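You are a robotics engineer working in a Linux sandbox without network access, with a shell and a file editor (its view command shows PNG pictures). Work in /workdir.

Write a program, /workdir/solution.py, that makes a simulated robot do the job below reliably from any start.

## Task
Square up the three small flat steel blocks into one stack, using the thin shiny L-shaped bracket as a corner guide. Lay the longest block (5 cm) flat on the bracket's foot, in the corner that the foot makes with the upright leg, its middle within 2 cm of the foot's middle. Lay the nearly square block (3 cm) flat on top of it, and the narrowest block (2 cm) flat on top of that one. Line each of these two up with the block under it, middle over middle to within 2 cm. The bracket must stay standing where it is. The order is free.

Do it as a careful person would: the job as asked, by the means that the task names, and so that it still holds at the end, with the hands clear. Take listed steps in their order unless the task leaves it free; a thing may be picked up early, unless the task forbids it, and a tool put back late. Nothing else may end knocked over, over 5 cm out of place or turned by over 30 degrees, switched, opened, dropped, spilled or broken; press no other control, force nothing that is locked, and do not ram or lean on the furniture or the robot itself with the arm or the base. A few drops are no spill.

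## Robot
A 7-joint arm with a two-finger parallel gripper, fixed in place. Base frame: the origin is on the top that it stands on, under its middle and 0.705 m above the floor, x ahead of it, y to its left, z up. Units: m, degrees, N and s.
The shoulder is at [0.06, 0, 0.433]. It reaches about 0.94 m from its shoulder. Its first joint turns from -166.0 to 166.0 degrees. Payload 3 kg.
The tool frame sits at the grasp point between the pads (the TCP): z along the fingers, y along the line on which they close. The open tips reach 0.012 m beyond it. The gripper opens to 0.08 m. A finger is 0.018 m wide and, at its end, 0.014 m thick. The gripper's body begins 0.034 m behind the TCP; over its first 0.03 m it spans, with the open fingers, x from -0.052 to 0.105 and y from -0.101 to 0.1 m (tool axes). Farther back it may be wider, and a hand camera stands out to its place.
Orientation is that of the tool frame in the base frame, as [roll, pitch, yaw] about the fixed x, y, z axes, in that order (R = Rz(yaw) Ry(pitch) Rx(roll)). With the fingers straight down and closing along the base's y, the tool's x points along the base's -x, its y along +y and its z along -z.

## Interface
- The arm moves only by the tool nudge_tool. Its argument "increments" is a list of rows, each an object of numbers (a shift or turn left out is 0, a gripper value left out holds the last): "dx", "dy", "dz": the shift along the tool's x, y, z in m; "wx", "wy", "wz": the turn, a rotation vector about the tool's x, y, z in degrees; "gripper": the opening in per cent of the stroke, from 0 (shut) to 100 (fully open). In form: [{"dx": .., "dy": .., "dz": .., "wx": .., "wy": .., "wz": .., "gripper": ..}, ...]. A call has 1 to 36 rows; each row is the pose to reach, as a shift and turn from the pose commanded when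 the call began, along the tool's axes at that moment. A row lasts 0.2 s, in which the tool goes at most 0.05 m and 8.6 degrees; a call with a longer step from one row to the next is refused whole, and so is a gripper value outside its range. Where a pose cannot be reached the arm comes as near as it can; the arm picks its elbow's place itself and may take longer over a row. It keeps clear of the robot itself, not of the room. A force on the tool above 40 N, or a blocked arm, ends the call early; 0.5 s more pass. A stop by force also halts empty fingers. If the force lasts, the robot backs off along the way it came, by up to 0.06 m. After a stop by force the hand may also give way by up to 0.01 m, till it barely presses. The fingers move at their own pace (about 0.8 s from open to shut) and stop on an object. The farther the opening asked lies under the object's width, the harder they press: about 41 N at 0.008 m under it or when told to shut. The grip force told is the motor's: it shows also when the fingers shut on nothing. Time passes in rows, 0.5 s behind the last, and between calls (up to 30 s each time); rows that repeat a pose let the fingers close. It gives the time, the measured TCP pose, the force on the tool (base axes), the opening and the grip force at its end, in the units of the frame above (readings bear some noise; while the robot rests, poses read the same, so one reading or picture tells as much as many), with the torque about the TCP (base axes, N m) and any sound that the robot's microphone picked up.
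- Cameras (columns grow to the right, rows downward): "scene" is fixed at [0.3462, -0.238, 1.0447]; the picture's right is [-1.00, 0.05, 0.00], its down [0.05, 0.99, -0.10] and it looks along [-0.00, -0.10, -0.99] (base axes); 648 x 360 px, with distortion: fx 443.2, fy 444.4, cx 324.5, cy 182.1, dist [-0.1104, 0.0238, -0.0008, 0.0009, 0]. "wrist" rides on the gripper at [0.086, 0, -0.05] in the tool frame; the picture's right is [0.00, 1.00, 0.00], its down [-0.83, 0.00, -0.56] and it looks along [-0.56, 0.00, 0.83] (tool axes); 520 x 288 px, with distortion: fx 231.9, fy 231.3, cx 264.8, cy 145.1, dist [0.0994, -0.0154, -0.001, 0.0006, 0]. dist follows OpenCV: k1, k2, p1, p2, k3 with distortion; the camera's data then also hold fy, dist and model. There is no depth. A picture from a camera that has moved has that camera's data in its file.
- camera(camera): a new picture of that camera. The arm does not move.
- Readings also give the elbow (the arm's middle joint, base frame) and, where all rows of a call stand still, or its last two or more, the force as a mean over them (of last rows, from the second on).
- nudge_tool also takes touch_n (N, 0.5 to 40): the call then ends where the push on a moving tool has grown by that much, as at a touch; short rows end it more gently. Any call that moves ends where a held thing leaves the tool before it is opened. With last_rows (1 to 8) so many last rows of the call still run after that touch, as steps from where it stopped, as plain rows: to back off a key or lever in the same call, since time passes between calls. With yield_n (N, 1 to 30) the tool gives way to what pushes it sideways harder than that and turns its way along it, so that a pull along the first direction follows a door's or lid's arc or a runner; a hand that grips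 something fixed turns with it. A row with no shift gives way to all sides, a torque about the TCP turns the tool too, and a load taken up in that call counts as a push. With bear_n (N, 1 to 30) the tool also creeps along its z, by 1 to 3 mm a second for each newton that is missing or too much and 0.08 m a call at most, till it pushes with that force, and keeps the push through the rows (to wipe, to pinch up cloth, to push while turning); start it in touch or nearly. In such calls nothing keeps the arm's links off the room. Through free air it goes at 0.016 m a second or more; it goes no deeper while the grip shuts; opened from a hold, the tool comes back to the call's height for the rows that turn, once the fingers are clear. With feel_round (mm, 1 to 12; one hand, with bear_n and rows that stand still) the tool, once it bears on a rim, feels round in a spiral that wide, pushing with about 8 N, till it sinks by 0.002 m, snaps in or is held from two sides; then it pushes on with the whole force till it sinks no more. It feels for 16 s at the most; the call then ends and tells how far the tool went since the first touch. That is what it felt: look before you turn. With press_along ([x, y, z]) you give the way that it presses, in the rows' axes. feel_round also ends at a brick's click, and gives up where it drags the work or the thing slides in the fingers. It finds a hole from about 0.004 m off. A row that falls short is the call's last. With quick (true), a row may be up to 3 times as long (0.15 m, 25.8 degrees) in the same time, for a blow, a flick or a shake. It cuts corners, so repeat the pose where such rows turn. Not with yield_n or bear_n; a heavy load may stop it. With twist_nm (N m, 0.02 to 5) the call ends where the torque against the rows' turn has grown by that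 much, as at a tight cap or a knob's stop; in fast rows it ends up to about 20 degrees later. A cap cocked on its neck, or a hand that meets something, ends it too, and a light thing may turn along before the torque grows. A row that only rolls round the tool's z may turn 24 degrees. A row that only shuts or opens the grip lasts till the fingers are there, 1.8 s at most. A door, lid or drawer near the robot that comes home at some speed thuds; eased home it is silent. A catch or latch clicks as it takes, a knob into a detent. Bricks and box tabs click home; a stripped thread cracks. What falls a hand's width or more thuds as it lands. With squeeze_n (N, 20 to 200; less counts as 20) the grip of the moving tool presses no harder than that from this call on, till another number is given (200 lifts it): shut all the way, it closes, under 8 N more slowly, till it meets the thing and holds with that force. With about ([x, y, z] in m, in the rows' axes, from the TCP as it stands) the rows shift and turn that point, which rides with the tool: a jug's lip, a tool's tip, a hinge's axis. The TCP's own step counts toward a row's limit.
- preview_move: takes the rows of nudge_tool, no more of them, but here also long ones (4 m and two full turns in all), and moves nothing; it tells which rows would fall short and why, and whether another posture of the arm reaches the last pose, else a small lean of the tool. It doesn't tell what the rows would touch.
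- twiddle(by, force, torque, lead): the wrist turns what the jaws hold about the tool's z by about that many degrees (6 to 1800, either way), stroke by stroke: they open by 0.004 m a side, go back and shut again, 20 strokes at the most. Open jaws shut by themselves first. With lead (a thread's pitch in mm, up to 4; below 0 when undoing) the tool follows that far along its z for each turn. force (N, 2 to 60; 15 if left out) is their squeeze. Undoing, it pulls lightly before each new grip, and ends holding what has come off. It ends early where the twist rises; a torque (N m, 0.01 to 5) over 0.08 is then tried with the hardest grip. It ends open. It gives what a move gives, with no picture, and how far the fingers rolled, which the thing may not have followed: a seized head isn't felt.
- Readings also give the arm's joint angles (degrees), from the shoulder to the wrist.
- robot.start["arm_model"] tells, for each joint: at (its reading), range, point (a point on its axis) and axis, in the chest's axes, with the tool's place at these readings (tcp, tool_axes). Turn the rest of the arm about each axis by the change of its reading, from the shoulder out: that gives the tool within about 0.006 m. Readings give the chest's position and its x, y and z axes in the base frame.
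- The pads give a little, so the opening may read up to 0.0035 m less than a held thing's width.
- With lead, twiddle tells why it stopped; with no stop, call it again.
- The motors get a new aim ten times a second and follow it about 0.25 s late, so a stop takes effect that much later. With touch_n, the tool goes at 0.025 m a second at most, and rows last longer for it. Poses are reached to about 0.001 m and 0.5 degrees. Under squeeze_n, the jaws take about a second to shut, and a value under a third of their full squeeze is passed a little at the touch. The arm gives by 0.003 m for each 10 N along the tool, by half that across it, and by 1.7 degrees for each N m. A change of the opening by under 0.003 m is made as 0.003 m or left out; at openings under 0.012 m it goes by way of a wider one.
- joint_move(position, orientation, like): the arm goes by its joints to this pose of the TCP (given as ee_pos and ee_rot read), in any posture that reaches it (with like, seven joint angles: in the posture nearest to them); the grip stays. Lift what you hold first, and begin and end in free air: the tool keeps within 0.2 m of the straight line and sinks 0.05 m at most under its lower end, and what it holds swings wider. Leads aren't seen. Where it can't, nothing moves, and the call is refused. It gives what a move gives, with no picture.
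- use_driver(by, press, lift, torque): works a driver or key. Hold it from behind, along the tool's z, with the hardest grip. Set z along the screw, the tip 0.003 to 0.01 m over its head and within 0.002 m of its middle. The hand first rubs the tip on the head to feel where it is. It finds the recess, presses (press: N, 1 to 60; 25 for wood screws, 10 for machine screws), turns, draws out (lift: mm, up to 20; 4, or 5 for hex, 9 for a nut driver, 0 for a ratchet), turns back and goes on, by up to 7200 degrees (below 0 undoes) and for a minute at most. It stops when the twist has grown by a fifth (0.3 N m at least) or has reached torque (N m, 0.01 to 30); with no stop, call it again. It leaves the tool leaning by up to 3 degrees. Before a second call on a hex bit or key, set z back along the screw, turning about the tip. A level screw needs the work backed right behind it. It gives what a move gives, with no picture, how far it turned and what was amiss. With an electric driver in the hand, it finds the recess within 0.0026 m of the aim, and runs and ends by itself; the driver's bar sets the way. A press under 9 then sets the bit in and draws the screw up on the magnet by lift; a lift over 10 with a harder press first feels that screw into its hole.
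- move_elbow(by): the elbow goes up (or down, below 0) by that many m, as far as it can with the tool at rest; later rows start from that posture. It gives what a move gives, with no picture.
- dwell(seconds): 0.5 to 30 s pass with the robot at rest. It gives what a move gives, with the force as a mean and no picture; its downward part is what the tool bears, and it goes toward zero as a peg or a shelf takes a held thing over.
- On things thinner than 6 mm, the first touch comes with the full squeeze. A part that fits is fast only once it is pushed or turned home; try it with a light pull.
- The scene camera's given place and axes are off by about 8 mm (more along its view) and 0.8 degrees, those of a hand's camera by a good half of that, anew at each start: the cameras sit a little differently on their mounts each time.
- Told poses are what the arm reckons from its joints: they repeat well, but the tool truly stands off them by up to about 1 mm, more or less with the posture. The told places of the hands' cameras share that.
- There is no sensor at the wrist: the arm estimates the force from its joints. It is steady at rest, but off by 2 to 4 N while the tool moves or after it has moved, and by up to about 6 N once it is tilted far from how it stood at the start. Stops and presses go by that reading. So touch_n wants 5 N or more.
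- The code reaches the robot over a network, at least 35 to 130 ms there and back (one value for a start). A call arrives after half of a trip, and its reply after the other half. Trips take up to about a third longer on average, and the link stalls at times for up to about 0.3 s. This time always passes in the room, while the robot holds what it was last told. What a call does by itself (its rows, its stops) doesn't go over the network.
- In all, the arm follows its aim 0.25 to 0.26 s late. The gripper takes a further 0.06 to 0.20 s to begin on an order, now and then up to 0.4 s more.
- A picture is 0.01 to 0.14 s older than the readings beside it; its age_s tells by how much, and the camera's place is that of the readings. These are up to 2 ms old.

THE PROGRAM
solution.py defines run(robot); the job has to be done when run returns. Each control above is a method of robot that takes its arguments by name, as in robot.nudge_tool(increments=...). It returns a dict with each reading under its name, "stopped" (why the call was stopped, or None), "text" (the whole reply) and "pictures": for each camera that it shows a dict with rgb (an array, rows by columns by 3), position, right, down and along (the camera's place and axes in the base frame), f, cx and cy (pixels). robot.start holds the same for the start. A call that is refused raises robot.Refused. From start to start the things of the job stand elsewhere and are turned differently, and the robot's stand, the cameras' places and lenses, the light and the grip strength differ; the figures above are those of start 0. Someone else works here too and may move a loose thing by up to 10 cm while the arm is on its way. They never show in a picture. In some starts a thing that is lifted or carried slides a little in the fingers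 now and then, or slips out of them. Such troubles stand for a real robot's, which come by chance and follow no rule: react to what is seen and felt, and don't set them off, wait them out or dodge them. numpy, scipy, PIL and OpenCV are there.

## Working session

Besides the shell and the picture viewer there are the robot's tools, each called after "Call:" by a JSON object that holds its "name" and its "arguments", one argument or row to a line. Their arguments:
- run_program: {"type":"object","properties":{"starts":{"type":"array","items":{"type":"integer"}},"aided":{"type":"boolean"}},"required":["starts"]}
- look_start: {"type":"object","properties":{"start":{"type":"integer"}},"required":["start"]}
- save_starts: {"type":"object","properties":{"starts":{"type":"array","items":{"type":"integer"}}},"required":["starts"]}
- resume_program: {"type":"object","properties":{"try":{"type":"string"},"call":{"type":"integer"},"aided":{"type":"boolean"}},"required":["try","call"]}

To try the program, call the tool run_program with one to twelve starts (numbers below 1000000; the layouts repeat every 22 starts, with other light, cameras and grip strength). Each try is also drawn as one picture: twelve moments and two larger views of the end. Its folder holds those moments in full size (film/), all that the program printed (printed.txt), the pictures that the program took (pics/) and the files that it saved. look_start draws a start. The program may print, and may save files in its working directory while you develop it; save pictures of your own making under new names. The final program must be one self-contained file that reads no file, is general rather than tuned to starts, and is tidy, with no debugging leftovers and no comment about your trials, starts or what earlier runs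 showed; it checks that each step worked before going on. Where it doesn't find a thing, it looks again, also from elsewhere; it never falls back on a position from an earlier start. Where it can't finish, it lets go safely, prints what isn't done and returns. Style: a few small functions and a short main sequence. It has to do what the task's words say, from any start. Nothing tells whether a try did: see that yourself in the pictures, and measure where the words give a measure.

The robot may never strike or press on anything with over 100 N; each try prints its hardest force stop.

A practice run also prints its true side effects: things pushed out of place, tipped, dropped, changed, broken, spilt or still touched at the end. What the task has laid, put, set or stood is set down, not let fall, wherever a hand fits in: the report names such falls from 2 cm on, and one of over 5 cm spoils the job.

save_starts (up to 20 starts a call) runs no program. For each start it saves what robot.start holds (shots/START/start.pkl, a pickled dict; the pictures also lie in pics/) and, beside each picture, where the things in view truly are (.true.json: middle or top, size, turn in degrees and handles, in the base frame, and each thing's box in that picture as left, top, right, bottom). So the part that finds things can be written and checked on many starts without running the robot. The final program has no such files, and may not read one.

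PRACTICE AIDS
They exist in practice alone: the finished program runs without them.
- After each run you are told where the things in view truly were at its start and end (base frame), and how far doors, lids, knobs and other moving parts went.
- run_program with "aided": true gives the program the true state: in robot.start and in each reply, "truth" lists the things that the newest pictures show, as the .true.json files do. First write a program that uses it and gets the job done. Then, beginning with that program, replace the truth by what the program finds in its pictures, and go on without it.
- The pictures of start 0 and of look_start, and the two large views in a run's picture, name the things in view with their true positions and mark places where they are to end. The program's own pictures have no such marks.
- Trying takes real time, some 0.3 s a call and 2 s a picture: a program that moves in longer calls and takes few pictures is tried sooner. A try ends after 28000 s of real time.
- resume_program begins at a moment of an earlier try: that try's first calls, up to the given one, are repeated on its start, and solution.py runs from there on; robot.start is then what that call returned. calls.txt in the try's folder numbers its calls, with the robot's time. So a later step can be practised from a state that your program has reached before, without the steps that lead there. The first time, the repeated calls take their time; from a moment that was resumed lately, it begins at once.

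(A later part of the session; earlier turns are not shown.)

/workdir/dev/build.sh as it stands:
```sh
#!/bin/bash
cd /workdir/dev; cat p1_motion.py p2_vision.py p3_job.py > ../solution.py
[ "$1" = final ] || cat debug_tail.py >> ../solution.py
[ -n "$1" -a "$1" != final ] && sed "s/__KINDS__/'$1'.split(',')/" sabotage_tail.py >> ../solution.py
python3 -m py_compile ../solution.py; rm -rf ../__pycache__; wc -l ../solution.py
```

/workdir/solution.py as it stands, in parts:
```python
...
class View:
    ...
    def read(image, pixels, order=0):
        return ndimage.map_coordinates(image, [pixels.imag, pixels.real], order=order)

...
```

Call:
{"name": "run_program", "arguments": {
  "starts": [440,441,442,443,444,445,446,447,448,449,450],
  "aided": true
}}

```text
start 440: the program ran to its end; ended at 221 s after 118 calls; force stops 0; side effects: none; picture: runs/043_start440/film.png
truly, at the start (base frame, m): 50 mm gauge block middle [0.68, -0.544, 0.005], turned 167.0 degrees; angle bracket middle [0.555, -0.475, 0.03], turned -156.0 degrees; 30 mm gauge block middle [0.352, -0.261, 0.005], turned -154.0 degrees; 20 mm gauge block middle [0.184, -0.307, 0.005], turned 30.0 degrees; turntable plate middle [0.672, -0.205, 0.037], turned to 0.0 degrees (shut 0.0, open 360.0); turntable switch middle [0.632, -0.338, 0.039], slid to 0.0 (shut 0.0, open 0.018); scanning turntable middle [0.661, -0.215, 0.015], turned -45.0 degrees; lens shutter middle [0.412, 0.022, 0.037], slid to 0.0 (shut 0.0, open 0.034); primed door hinge half middle [0.728, -0.417, 0.029], turned -25.0 degrees; lab beaker middle [0.863, -0.127, 0.048], turned -45.0 degrees; cast bearing flange middle [0.835, -0.325, 0.025], turned -45.0 degrees; red scanner panel middle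 [0.333, 0.12, 0.05], turned -45.0 degrees; bright steel bracket middle [0.714, 0.078, 0.02], turned -45.0 degrees
truly, at the end (base frame, m): 50 mm gauge block middle [0.557, -0.475, 0.007], turned -157.0 degrees; angle bracket middle [0.555, -0.475, 0.03], turned -157.0 degrees; 30 mm gauge block middle [0.558, -0.473, 0.016], turned 24.0 degrees; 20 mm gauge block middle [0.558, -0.473, 0.025], turned -156.0 degrees; turntable switch middle [0.632, -0.338, 0.039], slid to 0.0 (shut 0.0, open 0.018); primed door hinge half middle [0.728, -0.417, 0.029], turned -25.0 degrees; scanning turntable middle [0.661, -0.215, 0.015], turned -45.0 degrees; turntable plate middle [0.672, -0.205, 0.037], turned to 0.0 degrees (shut 0.0, open 360.0); cast bearing flange middle [0.835, -0.325, 0.025], turned -45.0 degrees; microfibre cloth middle [0.902, -0.551, 0.003], its own corners [[0.758, -0.553, 0.003], [0.898, -0.691, 0.003], [1.038, -0.551, 0.003], [0.898, -0.412, 0.004]], 100% lying open
truly, parts that move: turntable plate turns from 0 (shut) to 360 (open) degrees: 0 at the start, 0 to 0 on the way, 0 at the end; turntable switch slides from 0 (shut) to 18 (open) mm: 0 at the start, 0 to 0 on the way, 0 at the end; lens shutter slides from 0 (shut) to 34 (open) mm: 0 at the start, 0 to 0 on the way, 0 at the end; scanner power key slides from 0 (shut) to 2 (open) mm: -0 at the start, -0 to -0 on the way, -0 at the end; scanner scan key slides from 0 (shut) to 2 (open) mm: -0 at the start, -0 to -0 on the way, -0 at the end; battery latch turns from 0 (shut) to 90 (open) degrees: 0 at the start, 0 to 0 on the way, 0 at the end
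30 cpu 16.601117829

start 441: the program ran to its end; ended at 200 s after 115 calls; force stops 0; side effects: none; picture: runs/043_start441/film.png
truly, at the start (base frame, m): 50 mm gauge block middle [0.807, 0.007, 0.005], turned 62.0 degrees; angle bracket middle [0.735, -0.007, 0.03], turned 118.0 degrees; 30 mm gauge block middle [0.617, 0.078, 0.005], turned 134.0 degrees; 20 mm gauge block middle [0.467, -0.062, 0.005], turned -125.0 degrees; scanner power key middle [0.211, 0.198, 0.07], slid to -0.0 (shut 0.0, open 0.002); lens shutter middle [0.376, 0.307, 0.037], slid to 0.0 (shut 0.0, open 0.034); scanner scan key middle [0.211, 0.238, 0.07], slid to -0.0 (shut 0.0, open 0.002)
truly, at the end (base frame, m): 50 mm gauge block middle [0.737, -0.01, 0.007], turned 118.0 degrees; angle bracket middle [0.736, -0.008, 0.03], turned 118.0 degrees; 30 mm gauge block middle [0.737, -0.011, 0.016], turned -62.0 degrees; 20 mm gauge block middle [0.738, -0.011, 0.025], turned -62.0 degrees; turntable switch middle [0.786, 0.208, 0.039], slid to 0.0 (shut 0.0, open 0.018); primed door hinge half middle [0.91, 0.22, 0.029], turned 20.0 degrees; scanning turntable middle [0.72, 0.315, 0.015], turned 0.0 degrees; turntable plate middle [0.72, 0.33, 0.037], turned to 0.0 degrees (shut 0.0, open 360.0); cast bearing flange middle [0.92, 0.36, 0.025], turned 0.0 degrees
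truly, parts that move: scanner power key slides from 0 (shut) to 2 (open) mm: -0 at the start, -0 to -0 on the way, -0 at the end; lens shutter slides from 0 (shut) to 34 (open) mm: 0 at the start, 0 to 0 on the way, 0 at the end; scanner scan key slides from 0 (shut) to 2 (open) mm: -0 at the start, -0 to -0 on the way, -0 at the end; turntable switch slides from 0 (shut) to 18 (open) mm: 0 at the start, 0 to 0 on the way, 0 at the end; turntable plate turns from 0 (shut) to 360 (open) degrees: 0 at the start, 0 to 0 on the way, 0 at the end
31 cpu 17.289794976

start 442: the program ran to its end; ended at 440 s after 251 calls; force stops 0; side effects: none; picture: runs/043_start442/film.png
truly, at the start (base frame, m): 50 mm gauge block middle [0.823, -0.013, 0.005], turned 30.0 degrees; angle bracket middle [0.53, -0.078, 0.03], turned 121.0 degrees; 30 mm gauge block middle [0.315, 0.074, 0.005], turned 121.0 degrees; 20 mm gauge block middle [0.714, -0.048, 0.005], turned 84.0 degrees; battery latch middle [0.306, 0.405, 0.106], turned to 0.0 degrees (shut 0.0, open 90.0); scanner scan key middle [0.311, 0.238, 0.07], slid to -0.0 (shut 0.0, open 0.002); battery pack middle [0.306, 0.425, 0.084], turned 0.0 degrees; red scanner panel middle [0.351, 0.32, 0.05], turned 0.0 degrees; scanner power key middle [0.311, 0.198, 0.07], slid to -0.0 (shut 0.0, open 0.002); lens shutter middle [0.476, 0.307, 0.037], slid to 0.0 (shut 0.0, open 0.034); battery pack middle [0.252, 0.65, 0.047], turned 0.0 degrees; battery charger middle [0.27, 0.65, 0.02], turned 0.0 degrees; calibration block middle [0.52, 0.67, 0.045], turned 8.0 degrees; bright steel bracket middle [0.65, 0.56, 0.02], turned 0.0 degrees
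truly, at the end (base frame, m): 50 mm gauge block middle [0.533, -0.082, 0.007], turned -59.0 degrees; angle bracket middle [0.531, -0.08, 0.03], turned 121.0 degrees; 30 mm gauge block middle [0.534, -0.084, 0.016], turned 121.0 degrees; 20 mm gauge block middle [0.534, -0.083, 0.025], turned -59.0 degrees; lens shutter middle [0.476, 0.307, 0.037], slid to 0.0 (shut 0.0, open 0.034); red scanner panel middle [0.351, 0.32, 0.05], turned 0.0 degrees; turntable switch middle [0.886, 0.208, 0.039], slid to 0.0 (shut 0.0, open 0.018)
truly, parts that move: battery latch turns from 0 (shut) to 90 (open) degrees: 0 at the start, 0 to 0 on the way, 0 at the end; scanner scan key slides from 0 (shut) to 2 (open) mm: -0 at the start, -0 to -0 on the way, -0 at the end; scanner power key slides from 0 (shut) to 2 (open) mm: -0 at the start, -0 to -0 on the way, -0 at the end; lens shutter slides from 0 (shut) to 34 (open) mm: 0 at the start, 0 to 0 on the way, 0 at the end; turntable plate turns from 0 (shut) to 360 (open) degrees: 0 at the start, 0 to 0 on the way, 0 at the end; turntable switch slides from 0 (shut) to 18 (open) mm: 0 at the start, 0 to 0 on the way, 0 at the end; matting spray trigger turns from 0 (shut) to 20 (open) degrees: -0 at the start, -0 to -0 on the way, -0 at the end
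28 the 3 cm block is not where it was
38 a block slipped out of the fingers
46 LOCATE 3 cm block [0.4012 0.0019 0.0000] yaw 0.3 tilt 0 support 0.90
46 LOCATED up 1.00 [1.63, 0.0]
49 a block slipped out of the fingers
53 LOCATE 3 cm block [0.5290 -0.0075 0.0000] yaw -53.8 tilt 0 support 0.88
53 LOCATED up 1.00 [1.63, 0.0]
69 cpu 35.21388425799999

start 443: the program ran to its end; ended at 200 s after 122 calls; force stops 0; side effects: none; picture: runs/043_start443/film.png
truly, at the start (base frame, m): 50 mm gauge block middle [0.594, 0.054, 0.005], turned -108.0 degrees; angle bracket middle [0.662, -0.062, 0.03], turned 158.0 degrees; 30 mm gauge block middle [0.283, -0.079, 0.005], turned 94.0 degrees; 20 mm gauge block middle [0.325, 0.015, 0.005], turned -171.0 degrees
truly, at the end (base frame, m): 50 mm gauge block middle [0.665, -0.062, 0.007], turned -22.0 degrees; angle bracket middle [0.663, -0.062, 0.03], turned 158.0 degrees; 30 mm gauge block middle [0.666, -0.062, 0.016], turned -23.0 degrees; 20 mm gauge block middle [0.668, -0.064, 0.025], turned -23.0 degrees; turntable switch middle [0.786, 0.208, 0.039], slid to 0.0 (shut 0.0, open 0.018); scanning turntable middle [0.72, 0.315, 0.015], turned 0.0 degrees; turntable plate middle [0.72, 0.33, 0.037], turned to 0.0 degrees (shut 0.0, open 360.0); primed door hinge half middle [0.91, 0.22, 0.029], turned 20.0 degrees
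truly, parts that move: scanner power key slides from 0 (shut) to 2 (open) mm: -0 at the start, -0 to -0 on the way, -0 at the end; scanner scan key slides from 0 (shut) to 2 (open) mm: -0 at the start, -0 to -0 on the way, -0 at the end; lens shutter slides from 0 (shut) to 34 (open) mm: 0 at the start, 0 to 0 on the way, 0 at the end; turntable switch slides from 0 (shut) to 18 (open) mm: 0 at the start, 0 to 0 on the way, 0 at the end; turntable plate turns from 0 (shut) to 360 (open) degrees: 0 at the start, 0 to 0 on the way, 0 at the end; battery latch turns from 0 (shut) to 90 (open) degrees: 0 at the start, 0 to 0 on the way, 0 at the end
31 cpu 17.558941635

start 444: the program ran to its end; ended at 214 s after 126 calls; force stops 0; side effects: none; picture: runs/043_start444/film.png
truly, at the start (base frame, m): 50 mm gauge block middle [0.59, -0.111, 0.005], turned -155.0 degrees; angle bracket middle [0.768, -0.022, 0.03], turned 145.0 degrees; 30 mm gauge block middle [0.617, -0.046, 0.005], turned 19.0 degrees; 20 mm gauge block middle [0.335, -0.063, 0.005], turned 98.0 degrees
truly, at the end (base frame, m): 50 mm gauge block middle [0.771, -0.024, 0.007], turned 145.0 degrees; angle bracket middle [0.769, -0.022, 0.03], turned 145.0 degrees; 30 mm gauge block middle [0.773, -0.024, 0.016], turned 144.0 degrees; 20 mm gauge block middle [0.772, -0.025, 0.025], turned -36.0 degrees; primed door hinge half middle [0.91, 0.22, 0.029], turned 20.0 degrees; scanning turntable middle [0.72, 0.315, 0.015], turned 0.0 degrees; turntable plate middle [0.72, 0.33, 0.037], turned to 0.0 degrees (shut 0.0, open 360.0)
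truly, parts that move: scanner power key slides from 0 (shut) to 2 (open) mm: -0 at the start, -0 to -0 on the way, -0 at the end; scanner scan key slides from 0 (shut) to 2 (open) mm: -0 at the start, -0 to -0 on the way, -0 at the end; lens shutter slides from 0 (shut) to 34 (open) mm: 0 at the start, 0 to 0 on the way, 0 at the end; battery latch turns from 0 (shut) to 90 (open) degrees: 0 at the start, 0 to 0 on the way, 0 at the end; turntable plate turns from 0 (shut) to 360 (open) degrees: 0 at the start, 0 to 0 on the way, 0 at the end; turntable switch slides from 0 (shut) to 18 (open) mm: 0 at the start, 0 to 0 on the way, 0 at the end
31 cpu 16.366620545

start 445: the program ran to its end; ended at 215 s after 126 calls; force stops 0; side effects: none; picture: runs/043_start445/film.png
truly, at the start (base frame, m): 50 mm gauge block middle [0.777, -0.116, 0.005], turned -164.0 degrees; angle bracket middle [0.771, 0.111, 0.03], turned 110.0 degrees; 30 mm gauge block middle [0.655, 0.109, 0.005], turned 72.0 degrees; 20 mm gauge block middle [0.415, -0.057, 0.005], turned 8.0 degrees; lens shutter middle [0.426, 0.307, 0.037], slid to 0.0 (shut 0.0, open 0.034); red scanner panel middle [0.301, 0.32, 0.05], turned 0.0 degrees; scanner scan key middle [0.261, 0.238, 0.07], slid to -0.0 (shut 0.0, open 0.002); scanner power key middle [0.261, 0.198, 0.07], slid to -0.0 (shut 0.0, open 0.002); bright steel bracket middle [0.6, 0.56, 0.02], turned 0.0 degrees; turntable plate middle [0.77, 0.33, 0.037], turned to 0.0 degrees (shut 0.0, open 360.0); calibration block middle [0.47, 0.67, 0.045], turned 8.0 degrees; scanning turntable middle [0.77, 0.315, 0.015], turned 0.0 degrees; matting spray trigger middle [0.58, 0.699, 0.18], turned to -0.0 degrees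 (shut 0.0, open 20.0); battery pack middle [0.202, 0.65, 0.047], turned 0.0 degrees; battery charger middle [0.22, 0.65, 0.02], turned 0.0 degrees; matting spray middle [0.58, 0.73, 0.112], turned 90.0 degrees
truly, at the end (base frame, m): 50 mm gauge block middle [0.773, 0.108, 0.007], turned -70.0 degrees; angle bracket middle [0.772, 0.11, 0.03], turned 110.0 degrees; 30 mm gauge block middle [0.774, 0.106, 0.016], turned 110.0 degrees; 20 mm gauge block middle [0.775, 0.105, 0.025], turned 110.0 degrees; turntable switch middle [0.836, 0.208, 0.039], slid to 0.0 (shut 0.0, open 0.018); turntable plate middle [0.77, 0.33, 0.037], turned to 0.0 degrees (shut 0.0, open 360.0); scanning turntable middle [0.77, 0.315, 0.015], turned 0.0 degrees; primed door hinge half middle [0.96, 0.22, 0.029], turned 20.0 degrees; cast bearing flange middle [0.97, 0.36, 0.025], turned 0.0 degrees; lab beaker middle [0.85, 0.52, 0.048], turned 0.0 degrees; lens shutter middle [0.426, 0.307, 0.037], slid to 0.0 (shut 0.0, open 0.034)
truly, parts that move: lens shutter slides from 0 (shut) to 34 (open) mm: 0 at the start, 0 to 0 on the way, 0 at the end; scanner scan key slides from 0 (shut) to 2 (open) mm: -0 at the start, -0 to -0 on the way, -0 at the end; scanner power key slides from 0 (shut) to 2 (open) mm: -0 at the start, -0 to -0 on the way, -0 at the end; turntable plate turns from 0 (shut) to 360 (open) degrees: 0 at the start, 0 to 0 on the way, 0 at the end; matting spray trigger turns from 0 (shut) to 20 (open) degrees: -0 at the start, -0 to -0 on the way, -0 at the end; turntable switch slides from 0 (shut) to 18 (open) mm: 0 at the start, 0 to 0 on the way, 0 at the end
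10 the 5 cm block is not where it was
34 cpu 18.213629058

start 446: the program ran to its end; ended at 212 s after 125 calls; force stops 0; side effects: none; picture: runs/043_start446/film.png
truly, at the start (base frame, m): 50 mm gauge block middle [0.82, 0.002, 0.005], turned 66.0 degrees; angle bracket middle [0.566, 0.009, 0.03], turned 162.0 degrees; 30 mm gauge block middle [0.65, -0.122, 0.005], turned -6.0 degrees; 20 mm gauge block middle [0.404, -0.093, 0.005], turned 118.0 degrees
truly, at the end (base frame, m): 50 mm gauge block middle [0.569, 0.008, 0.007], turned -18.0 degrees; angle bracket middle [0.567, 0.009, 0.03], turned 162.0 degrees; 30 mm gauge block middle [0.57, 0.008, 0.016], turned 162.0 degrees; 20 mm gauge block middle [0.571, 0.007, 0.025], turned -18.0 degrees; lens shutter middle [0.426, 0.307, 0.037], slid to 0.0 (shut 0.0, open 0.034); turntable switch middle [0.836, 0.208, 0.039], slid to 0.0 (shut 0.0, open 0.018); scanner scan key middle [0.261, 0.238, 0.07], slid to -0.0 (shut 0.0, open 0.002); scanning turntable middle [0.77, 0.315, 0.015], turned 0.0 degrees; turntable plate middle [0.77, 0.33, 0.037], turned to 0.0 degrees (shut 0.0, open 360.0); red scanner panel middle [0.301, 0.32, 0.05], turned 0.0 degrees
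truly, parts that move: turntable switch slides from 0 (shut) to 18 (open) mm: 0 at the start, 0 to 0 on the way, 0 at the end; turntable plate turns from 0 (shut) to 360 (open) degrees: 0 at the start, 0 to 0 on the way, 0 at the end; scanner power key slides from 0 (shut) to 2 (open) mm: -0 at the start, -0 to -0 on the way, -0 at the end; scanner scan key slides from 0 (shut) to 2 (open) mm: -0 at the start, -0 to -0 on the way, -0 at the end; lens shutter slides from 0 (shut) to 34 (open) mm: 0 at the start, 0 to 0 on the way, 0 at the end
31 cpu 16.587737699

start 447: the program ran to its end; ended at 607 s after 345 calls; force stops 0; side effects: none; picture: runs/043_start447/film.png
truly, at the start (base frame, m): 50 mm gauge block middle [0.776, -0.069, 0.005], turned 31.0 degrees; angle bracket middle [0.656, 0.117, 0.03], turned 33.0 degrees; 30 mm gauge block middle [0.296, 0.01, 0.005], turned 117.0 degrees; 20 mm gauge block middle [0.417, -0.096, 0.005], turned -76.0 degrees; lens shutter middle [0.376, 0.307, 0.037], slid to 0.0 (shut 0.0, open 0.034); red scanner panel middle [0.251, 0.32, 0.05], turned 0.0 degrees; scanner scan key middle [0.211, 0.238, 0.07], slid to -0.0 (shut 0.0, open 0.002); scanner power key middle [0.211, 0.198, 0.07], slid to -0.0 (shut 0.0, open 0.002); turntable plate middle [0.72, 0.33, 0.037], turned to 0.0 degrees (shut 0.0, open 360.0); scanning turntable middle [0.72, 0.315, 0.015], turned 0.0 degrees; bright steel bracket middle [0.55, 0.56, 0.02], turned 0.0 degrees; turntable switch middle [0.786, 0.208, 0.039], slid to 0.0 (shut 0.0, open 0.018)
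truly, at the end (base frame, m): 50 mm gauge block middle [0.654, 0.115, 0.007], turned 33.0 degrees; angle bracket middle [0.655, 0.117, 0.03], turned 33.0 degrees; 30 mm gauge block middle [0.654, 0.115, 0.016], turned -147.0 degrees; 20 mm gauge block middle [0.653, 0.115, 0.025], turned -147.0 degrees; turntable switch middle [0.786, 0.208, 0.039], slid to 0.0 (shut 0.0, open 0.018); scanning turntable middle [0.72, 0.315, 0.015], turned 0.0 degrees; turntable plate middle [0.72, 0.33, 0.037], turned to 0.0 degrees (shut 0.0, open 360.0); primed door hinge half middle [0.91, 0.22, 0.029], turned 20.0 degrees; cast bearing flange middle [0.92, 0.36, 0.025], turned 0.0 degrees; lens shutter middle [0.376, 0.307, 0.037], slid to 0.0 (shut 0.0, open 0.034)
truly, parts that move: lens shutter slides from 0 (shut) to 34 (open) mm: 0 at the start, 0 to 0 on the way, 0 at the end; scanner scan key slides from 0 (shut) to 2 (open) mm: -0 at the start, -0 to -0 on the way, -0 at the end; scanner power key slides from 0 (shut) to 2 (open) mm: -0 at the start, -0 to -0 on the way, -0 at the end; turntable plate turns from 0 (shut) to 360 (open) degrees: 0 at the start, 0 to 0 on the way, 0 at the end; turntable switch slides from 0 (shut) to 18 (open) mm: 0 at the start, 0 to 0 on the way, 0 at the end; matting spray trigger turns from 0 (shut) to 20 (open) degrees: -0 at the start, -0 to -0 on the way, -0 at the end; battery latch turns from 0 (shut) to 90 (open) degrees: 0 at the start, 0 to 0 on the way, 0 at the end
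27 the 3 cm block is not where it was
45 a block slipped out of the fingers
53 LOCATE 2 cm block [0.3299 0.0007 0.0093] yaw -173.1 tilt 90 support 0.26
57 LOCATE 2 cm block [0.3097 0.0059 0.0099] yaw -100.8 tilt 90 support 0.83
57 LOCATED up 0.00 [0.21, -0.06]
67 LOCATE 2 cm block [0.4819 0.0023 0.0095] yaw -59.0 tilt 90 support 0.83
67 LOCATED up -0.01 [0.27, -0.42]
69 a block slipped out of the fingers
77 LOCATE 2 cm block [0.5021 -0.0139 0.0096] yaw -137.1 tilt 89 support 0.81
77 LOCATED up -0.01 [0.39, -0.14]
87 LOCATE 2 cm block [0.4803 0.0021 0.0000] yaw -89.9 tilt 0 support 0.85
87 LOCATED up 1.00 [1.65, 0.0]
94 cpu 51.972148891

start 448: the program ran to its end; ended at 276 s after 161 calls; force stops 0; side effects: none; picture: runs/043_start448/film.png
truly, at the start (base frame, m): 50 mm gauge block middle [0.612, 0.554, 0.005], turned 135.0 degrees; angle bracket middle [0.511, 0.512, 0.03], turned 146.0 degrees; 30 mm gauge block middle [0.168, 0.291, 0.005], turned -45.0 degrees; 20 mm gauge block middle [0.205, 0.252, 0.005], turned -178.0 degrees; scanner power key middle [0.009, 0.289, 0.07], slid to -0.0 (shut 0.0, open 0.002); lens shutter middle [0.049, 0.483, 0.037], slid to 0.0 (shut 0.0, open 0.034); scanner scan key middle [-0.019, 0.317, 0.07], slid to -0.0 (shut 0.0, open 0.002); turntable switch middle [0.409, 0.703, 0.039], slid to 0.0 (shut 0.0, open 0.018); red scanner panel middle [-0.049, 0.403, 0.05], turned 45.0 degrees
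truly, at the end (base frame, m): 50 mm gauge block middle [0.515, 0.51, 0.007], turned 147.0 degrees; angle bracket middle [0.512, 0.51, 0.03], turned 147.0 degrees; 30 mm gauge block middle [0.515, 0.509, 0.016], turned 147.0 degrees; 20 mm gauge block middle [0.516, 0.509, 0.025], turned -34.0 degrees; turntable switch middle [0.409, 0.703, 0.039], slid to 0.0 (shut 0.0, open 0.018); scanning turntable middle [0.286, 0.732, 0.015], turned 45.0 degrees; turntable plate middle [0.276, 0.743, 0.037], turned to 0.0 degrees (shut 0.0, open 360.0)
truly, parts that move: scanner power key slides from 0 (shut) to 2 (open) mm: -0 at the start, -0 to -0 on the way, -0 at the end; lens shutter slides from 0 (shut) to 34 (open) mm: 0 at the start, 0 to 0 on the way, 0 at the end; scanner scan key slides from 0 (shut) to 2 (open) mm: -0 at the start, -0 to -0 on the way, -0 at the end; turntable switch slides from 0 (shut) to 18 (open) mm: 0 at the start, 0 to 0 on the way, 0 at the end; turntable plate turns from 0 (shut) to 360 (open) degrees: 0 at the start, 0 to 0 on the way, 0 at the end; battery latch turns from 0 (shut) to 90 (open) degrees: 0 at the start, 0 to 0 on the way, 0 at the end
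25 the 3 cm block is not where it was
41 cpu 19.627148926

start 449: the program ran to its end; ended at 262 s after 156 calls; force stops 0; side effects: none; picture: runs/043_start449/film.png
truly, at the start (base frame, m): 50 mm gauge block middle [0.828, -0.114, 0.005], turned 131.0 degrees; angle bracket middle [0.621, -0.002, 0.03], turned 40.0 degrees; 30 mm gauge block middle [0.284, 0.032, 0.005], turned -147.0 degrees; 20 mm gauge block middle [0.553, -0.027, 0.005], turned -50.0 degrees
truly, at the end (base frame, m): 50 mm gauge block middle [0.619, -0.004, 0.007], turned 39.0 degrees; angle bracket middle [0.621, -0.002, 0.03], turned 39.0 degrees; 30 mm gauge block middle [0.619, -0.003, 0.016], turned -141.0 degrees; 20 mm gauge block middle [0.617, -0.004, 0.025], turned -141.0 degrees; turntable switch middle [0.786, 0.208, 0.039], slid to 0.0 (shut 0.0, open 0.018); scanning turntable middle [0.72, 0.315, 0.015], turned 0.0 degrees; turntable plate middle [0.72, 0.33, 0.037], turned to 0.0 degrees (shut 0.0, open 360.0); primed door hinge half middle [0.91, 0.22, 0.029], turned 20.0 degrees
truly, parts that move: scanner power key slides from 0 (shut) to 2 (open) mm: -0 at the start, -0 to -0 on the way, -0 at the end; scanner scan key slides from 0 (shut) to 2 (open) mm: -0 at the start, -0 to -0 on the way, -0 at the end; lens shutter slides from 0 (shut) to 34 (open) mm: 0 at the start, 0 to 0 on the way, 0 at the end; turntable switch slides from 0 (shut) to 18 (open) mm: 0 at the start, 0 to 0 on the way, 0 at the end; turntable plate turns from 0 (shut) to 360 (open) degrees: 0 at the start, 0 to 0 on the way, 0 at the end; battery latch turns from 0 (shut) to 90 (open) degrees: 0 at the start, 0 to 0 on the way, 0 at the end
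18 the 3 cm block is not where it was
29 a block slipped out of the fingers
33 LOCATE 2 cm block [0.5285 -0.0582 0.0000] yaw -48.6 tilt 0 support 0.85
33 LOCATED up 1.00 [0.71, 0.0]
41 cpu 23.201988608999997

start 450: the program ran to its end; ended at 286 s after 162 calls; force stops 0; side effects: none; picture: runs/043_start450/film.png
truly, at the start (base frame, m): 50 mm gauge block middle [0.879, 0.004, 0.005], turned 111.0 degrees; angle bracket middle [0.735, 0.101, 0.03], turned 86.0 degrees; 30 mm gauge block middle [0.609, -0.084, 0.005], turned 158.0 degrees; 20 mm gauge block middle [0.511, 0.002, 0.005], turned -112.0 degrees
truly, at the end (base frame, m): 50 mm gauge block middle [0.735, 0.098, 0.007], turned 86.0 degrees; angle bracket middle [0.735, 0.1, 0.03], turned 86.0 degrees; 30 mm gauge block middle [0.735, 0.098, 0.016], turned -93.0 degrees; 20 mm gauge block middle [0.735, 0.097, 0.025], turned 87.0 degrees; turntable switch middle [0.786, 0.208, 0.039], slid to 0.0 (shut 0.0, open 0.018); primed door hinge half middle [0.91, 0.22, 0.029], turned 20.0 degrees; turntable plate middle [0.72, 0.33, 0.037], turned to 0.0 degrees (shut 0.0, open 360.0); scanning turntable middle [0.72, 0.315, 0.015], turned 0.0 degrees; cast bearing flange middle [0.92, 0.36, 0.025], turned 0.0 degrees; microfibre cloth middle [1.127, 0.248, 0.003], its own corners [[1.027, 0.145, 0.003], [1.224, 0.146, 0.003], [1.224, 0.344, 0.003], [1.027, 0.343, 0.004]], 100% lying open; lab beaker middle [0.8, 0.52, 0.048], turned 0.0 degrees; door latch housing middle [0.938, 0.498, 0.026], turned -15.0 degrees
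truly, parts that move: turntable switch slides from 0 (shut) to 18 (open) mm: 0 at the start, 0 to 0 on the way, 0 at the end; turntable plate turns from 0 (shut) to 360 (open) degrees: 0 at the start, 0 to 0 on the way, 0 at the end; lens shutter slides from 0 (shut) to 34 (open) mm: 0 at the start, 0 to 0 on the way, 0 at the end; scanner power key slides from 0 (shut) to 2 (open) mm: -0 at the start, -0 to -0 on the way, -0 at the end; scanner scan key slides from 0 (shut) to 2 (open) mm: -0 at the start, -0 to -0 on the way, -0 at the end
25 the 3 cm block is not where it was
41 cpu 23.065315383
```

```bash
cd /workdir/dev && ./build.sh final && awk 'length>120' ../solution.py | wc -l && wc -l ../solution.py && python3 -c "import ast;ast.parse(open('/workdir/solution.py').read())" && tail -80 ../solution.py
```

```text
1025 ../solution.py
0
1025 ../solution.py
            raise arm.fail("the bracket seems to have moved")

    def set_down(self, end, run_in=0.0):
        """Lowers the held block short of its pose, eases it there, and lets go once it is felt to rest."""
        arm, tool = self.arm, end @ self.grasp.hold
        short = self.back(tool, run_in) if run_in else tool
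        (arm.glide if run_in else arm.travel)(self.ramp(short))
        touched = arm.lower(shift(z=0.005) @ short, 0.025, 8)
        if arm.pose[2, 3] > tool[2, 3] + 0.01:
            raise arm.fail(f"the {self.block.name} met something on its way down")
        arm.glide(at_height(tool, arm.pose[2, 3] + 0.002 * touched), 0.015)
        if not arm.lower(shift(z=-0.005) @ tool, 0.005, 6):
            raise arm.fail(f"nothing bears the {self.block.name}")
        self.bench.release(self.block, end, end[2, 2] > 0.999)
        self.block = None
        arm.grip(self.grasp.span + 0.012)
        arm.rise()

    def move_next(self):
        """Moves the block that is due toward its seat, or clears away what lies in its way."""
        bench = self.bench
        due, *later = BLOCKS[len(bench.stacked()):]
        in_way = [block for block in later if block in bench.places
                  and (bench.height(block) > 0 or apart(bench.places[block], bench.seat(due)) < 0.055)]
        block = max([*in_way, due], key=bench.height)
        self.borders = borders(bench.views, bench.table)
        grasp, end = self.plan(block, bool(in_way))
        self.pick(block, grasp)
        if apart(end, bench.seat(block)) > 0.001:
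            return self.set_down(end)
        self.check_load(end)
        self.set_down(self.back(end, 0.0005), 0.008)
        bench.limits[block] = min(0.015, bench.limits[block] + 0.004)

    def free_hand(self):
        """Puts down what the hand still holds, and leaves it open above the things."""
        arm, bench = self.arm, self.bench
        if self.block and not arm.held:
            bench.release(self.block, arm.pose, False)
            self.block = None
        if self.block:
            spots = self.free_spots(self.block) @ self.grasp.rest
            cost = self.hazard(spots @ self.grasp.hold, self.grasp.span + 0.012, self.block)
            self.set_down(spots[np.argmin(cost + 5 * apart(spots, shift(*bench.traces[self.block])))])
        if arm.pose[2, 3] < 0.07:
            arm.grip(max(arm.reply["width"] + 0.012, WIDTH + 0.024))
        arm.rise()
        arm.grip(0.08)

    def withdraw(self):
        """Lets go safely, whatever has happened, and lifts the hand clear."""
        for _ in range(3):
            with contextlib.suppress(Setback):
                self.free_hand()
                return self.arm.rise(HIGH)
        with contextlib.suppress(Setback):
            if self.block:
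                self.arm.lower(at_height(self.arm.pose, 0), 0.02, 6)
            self.arm.grip(0.08)
            self.arm.rise(HIGH)


def run(robot):
    arm = Arm(robot)
    bench = Bench(arm)
    stacker, setbacks = Stacker(arm, bench), Counter()
    for _ in range(45):
        try:
            stacker.free_hand()
            if not bench.survey():
                break
            stacker.move_next()
        except Setback as setback:
            print(f"Setback: {setback}")
            setbacks[str(setback)] += 1
            if setbacks[str(setback)] > setback.patience:
                break
    stacker.withdraw()
    for block in BLOCKS[len(bench.stacked()):]:
        print(f"Not done: the {block.name} is not on the stack.")
```

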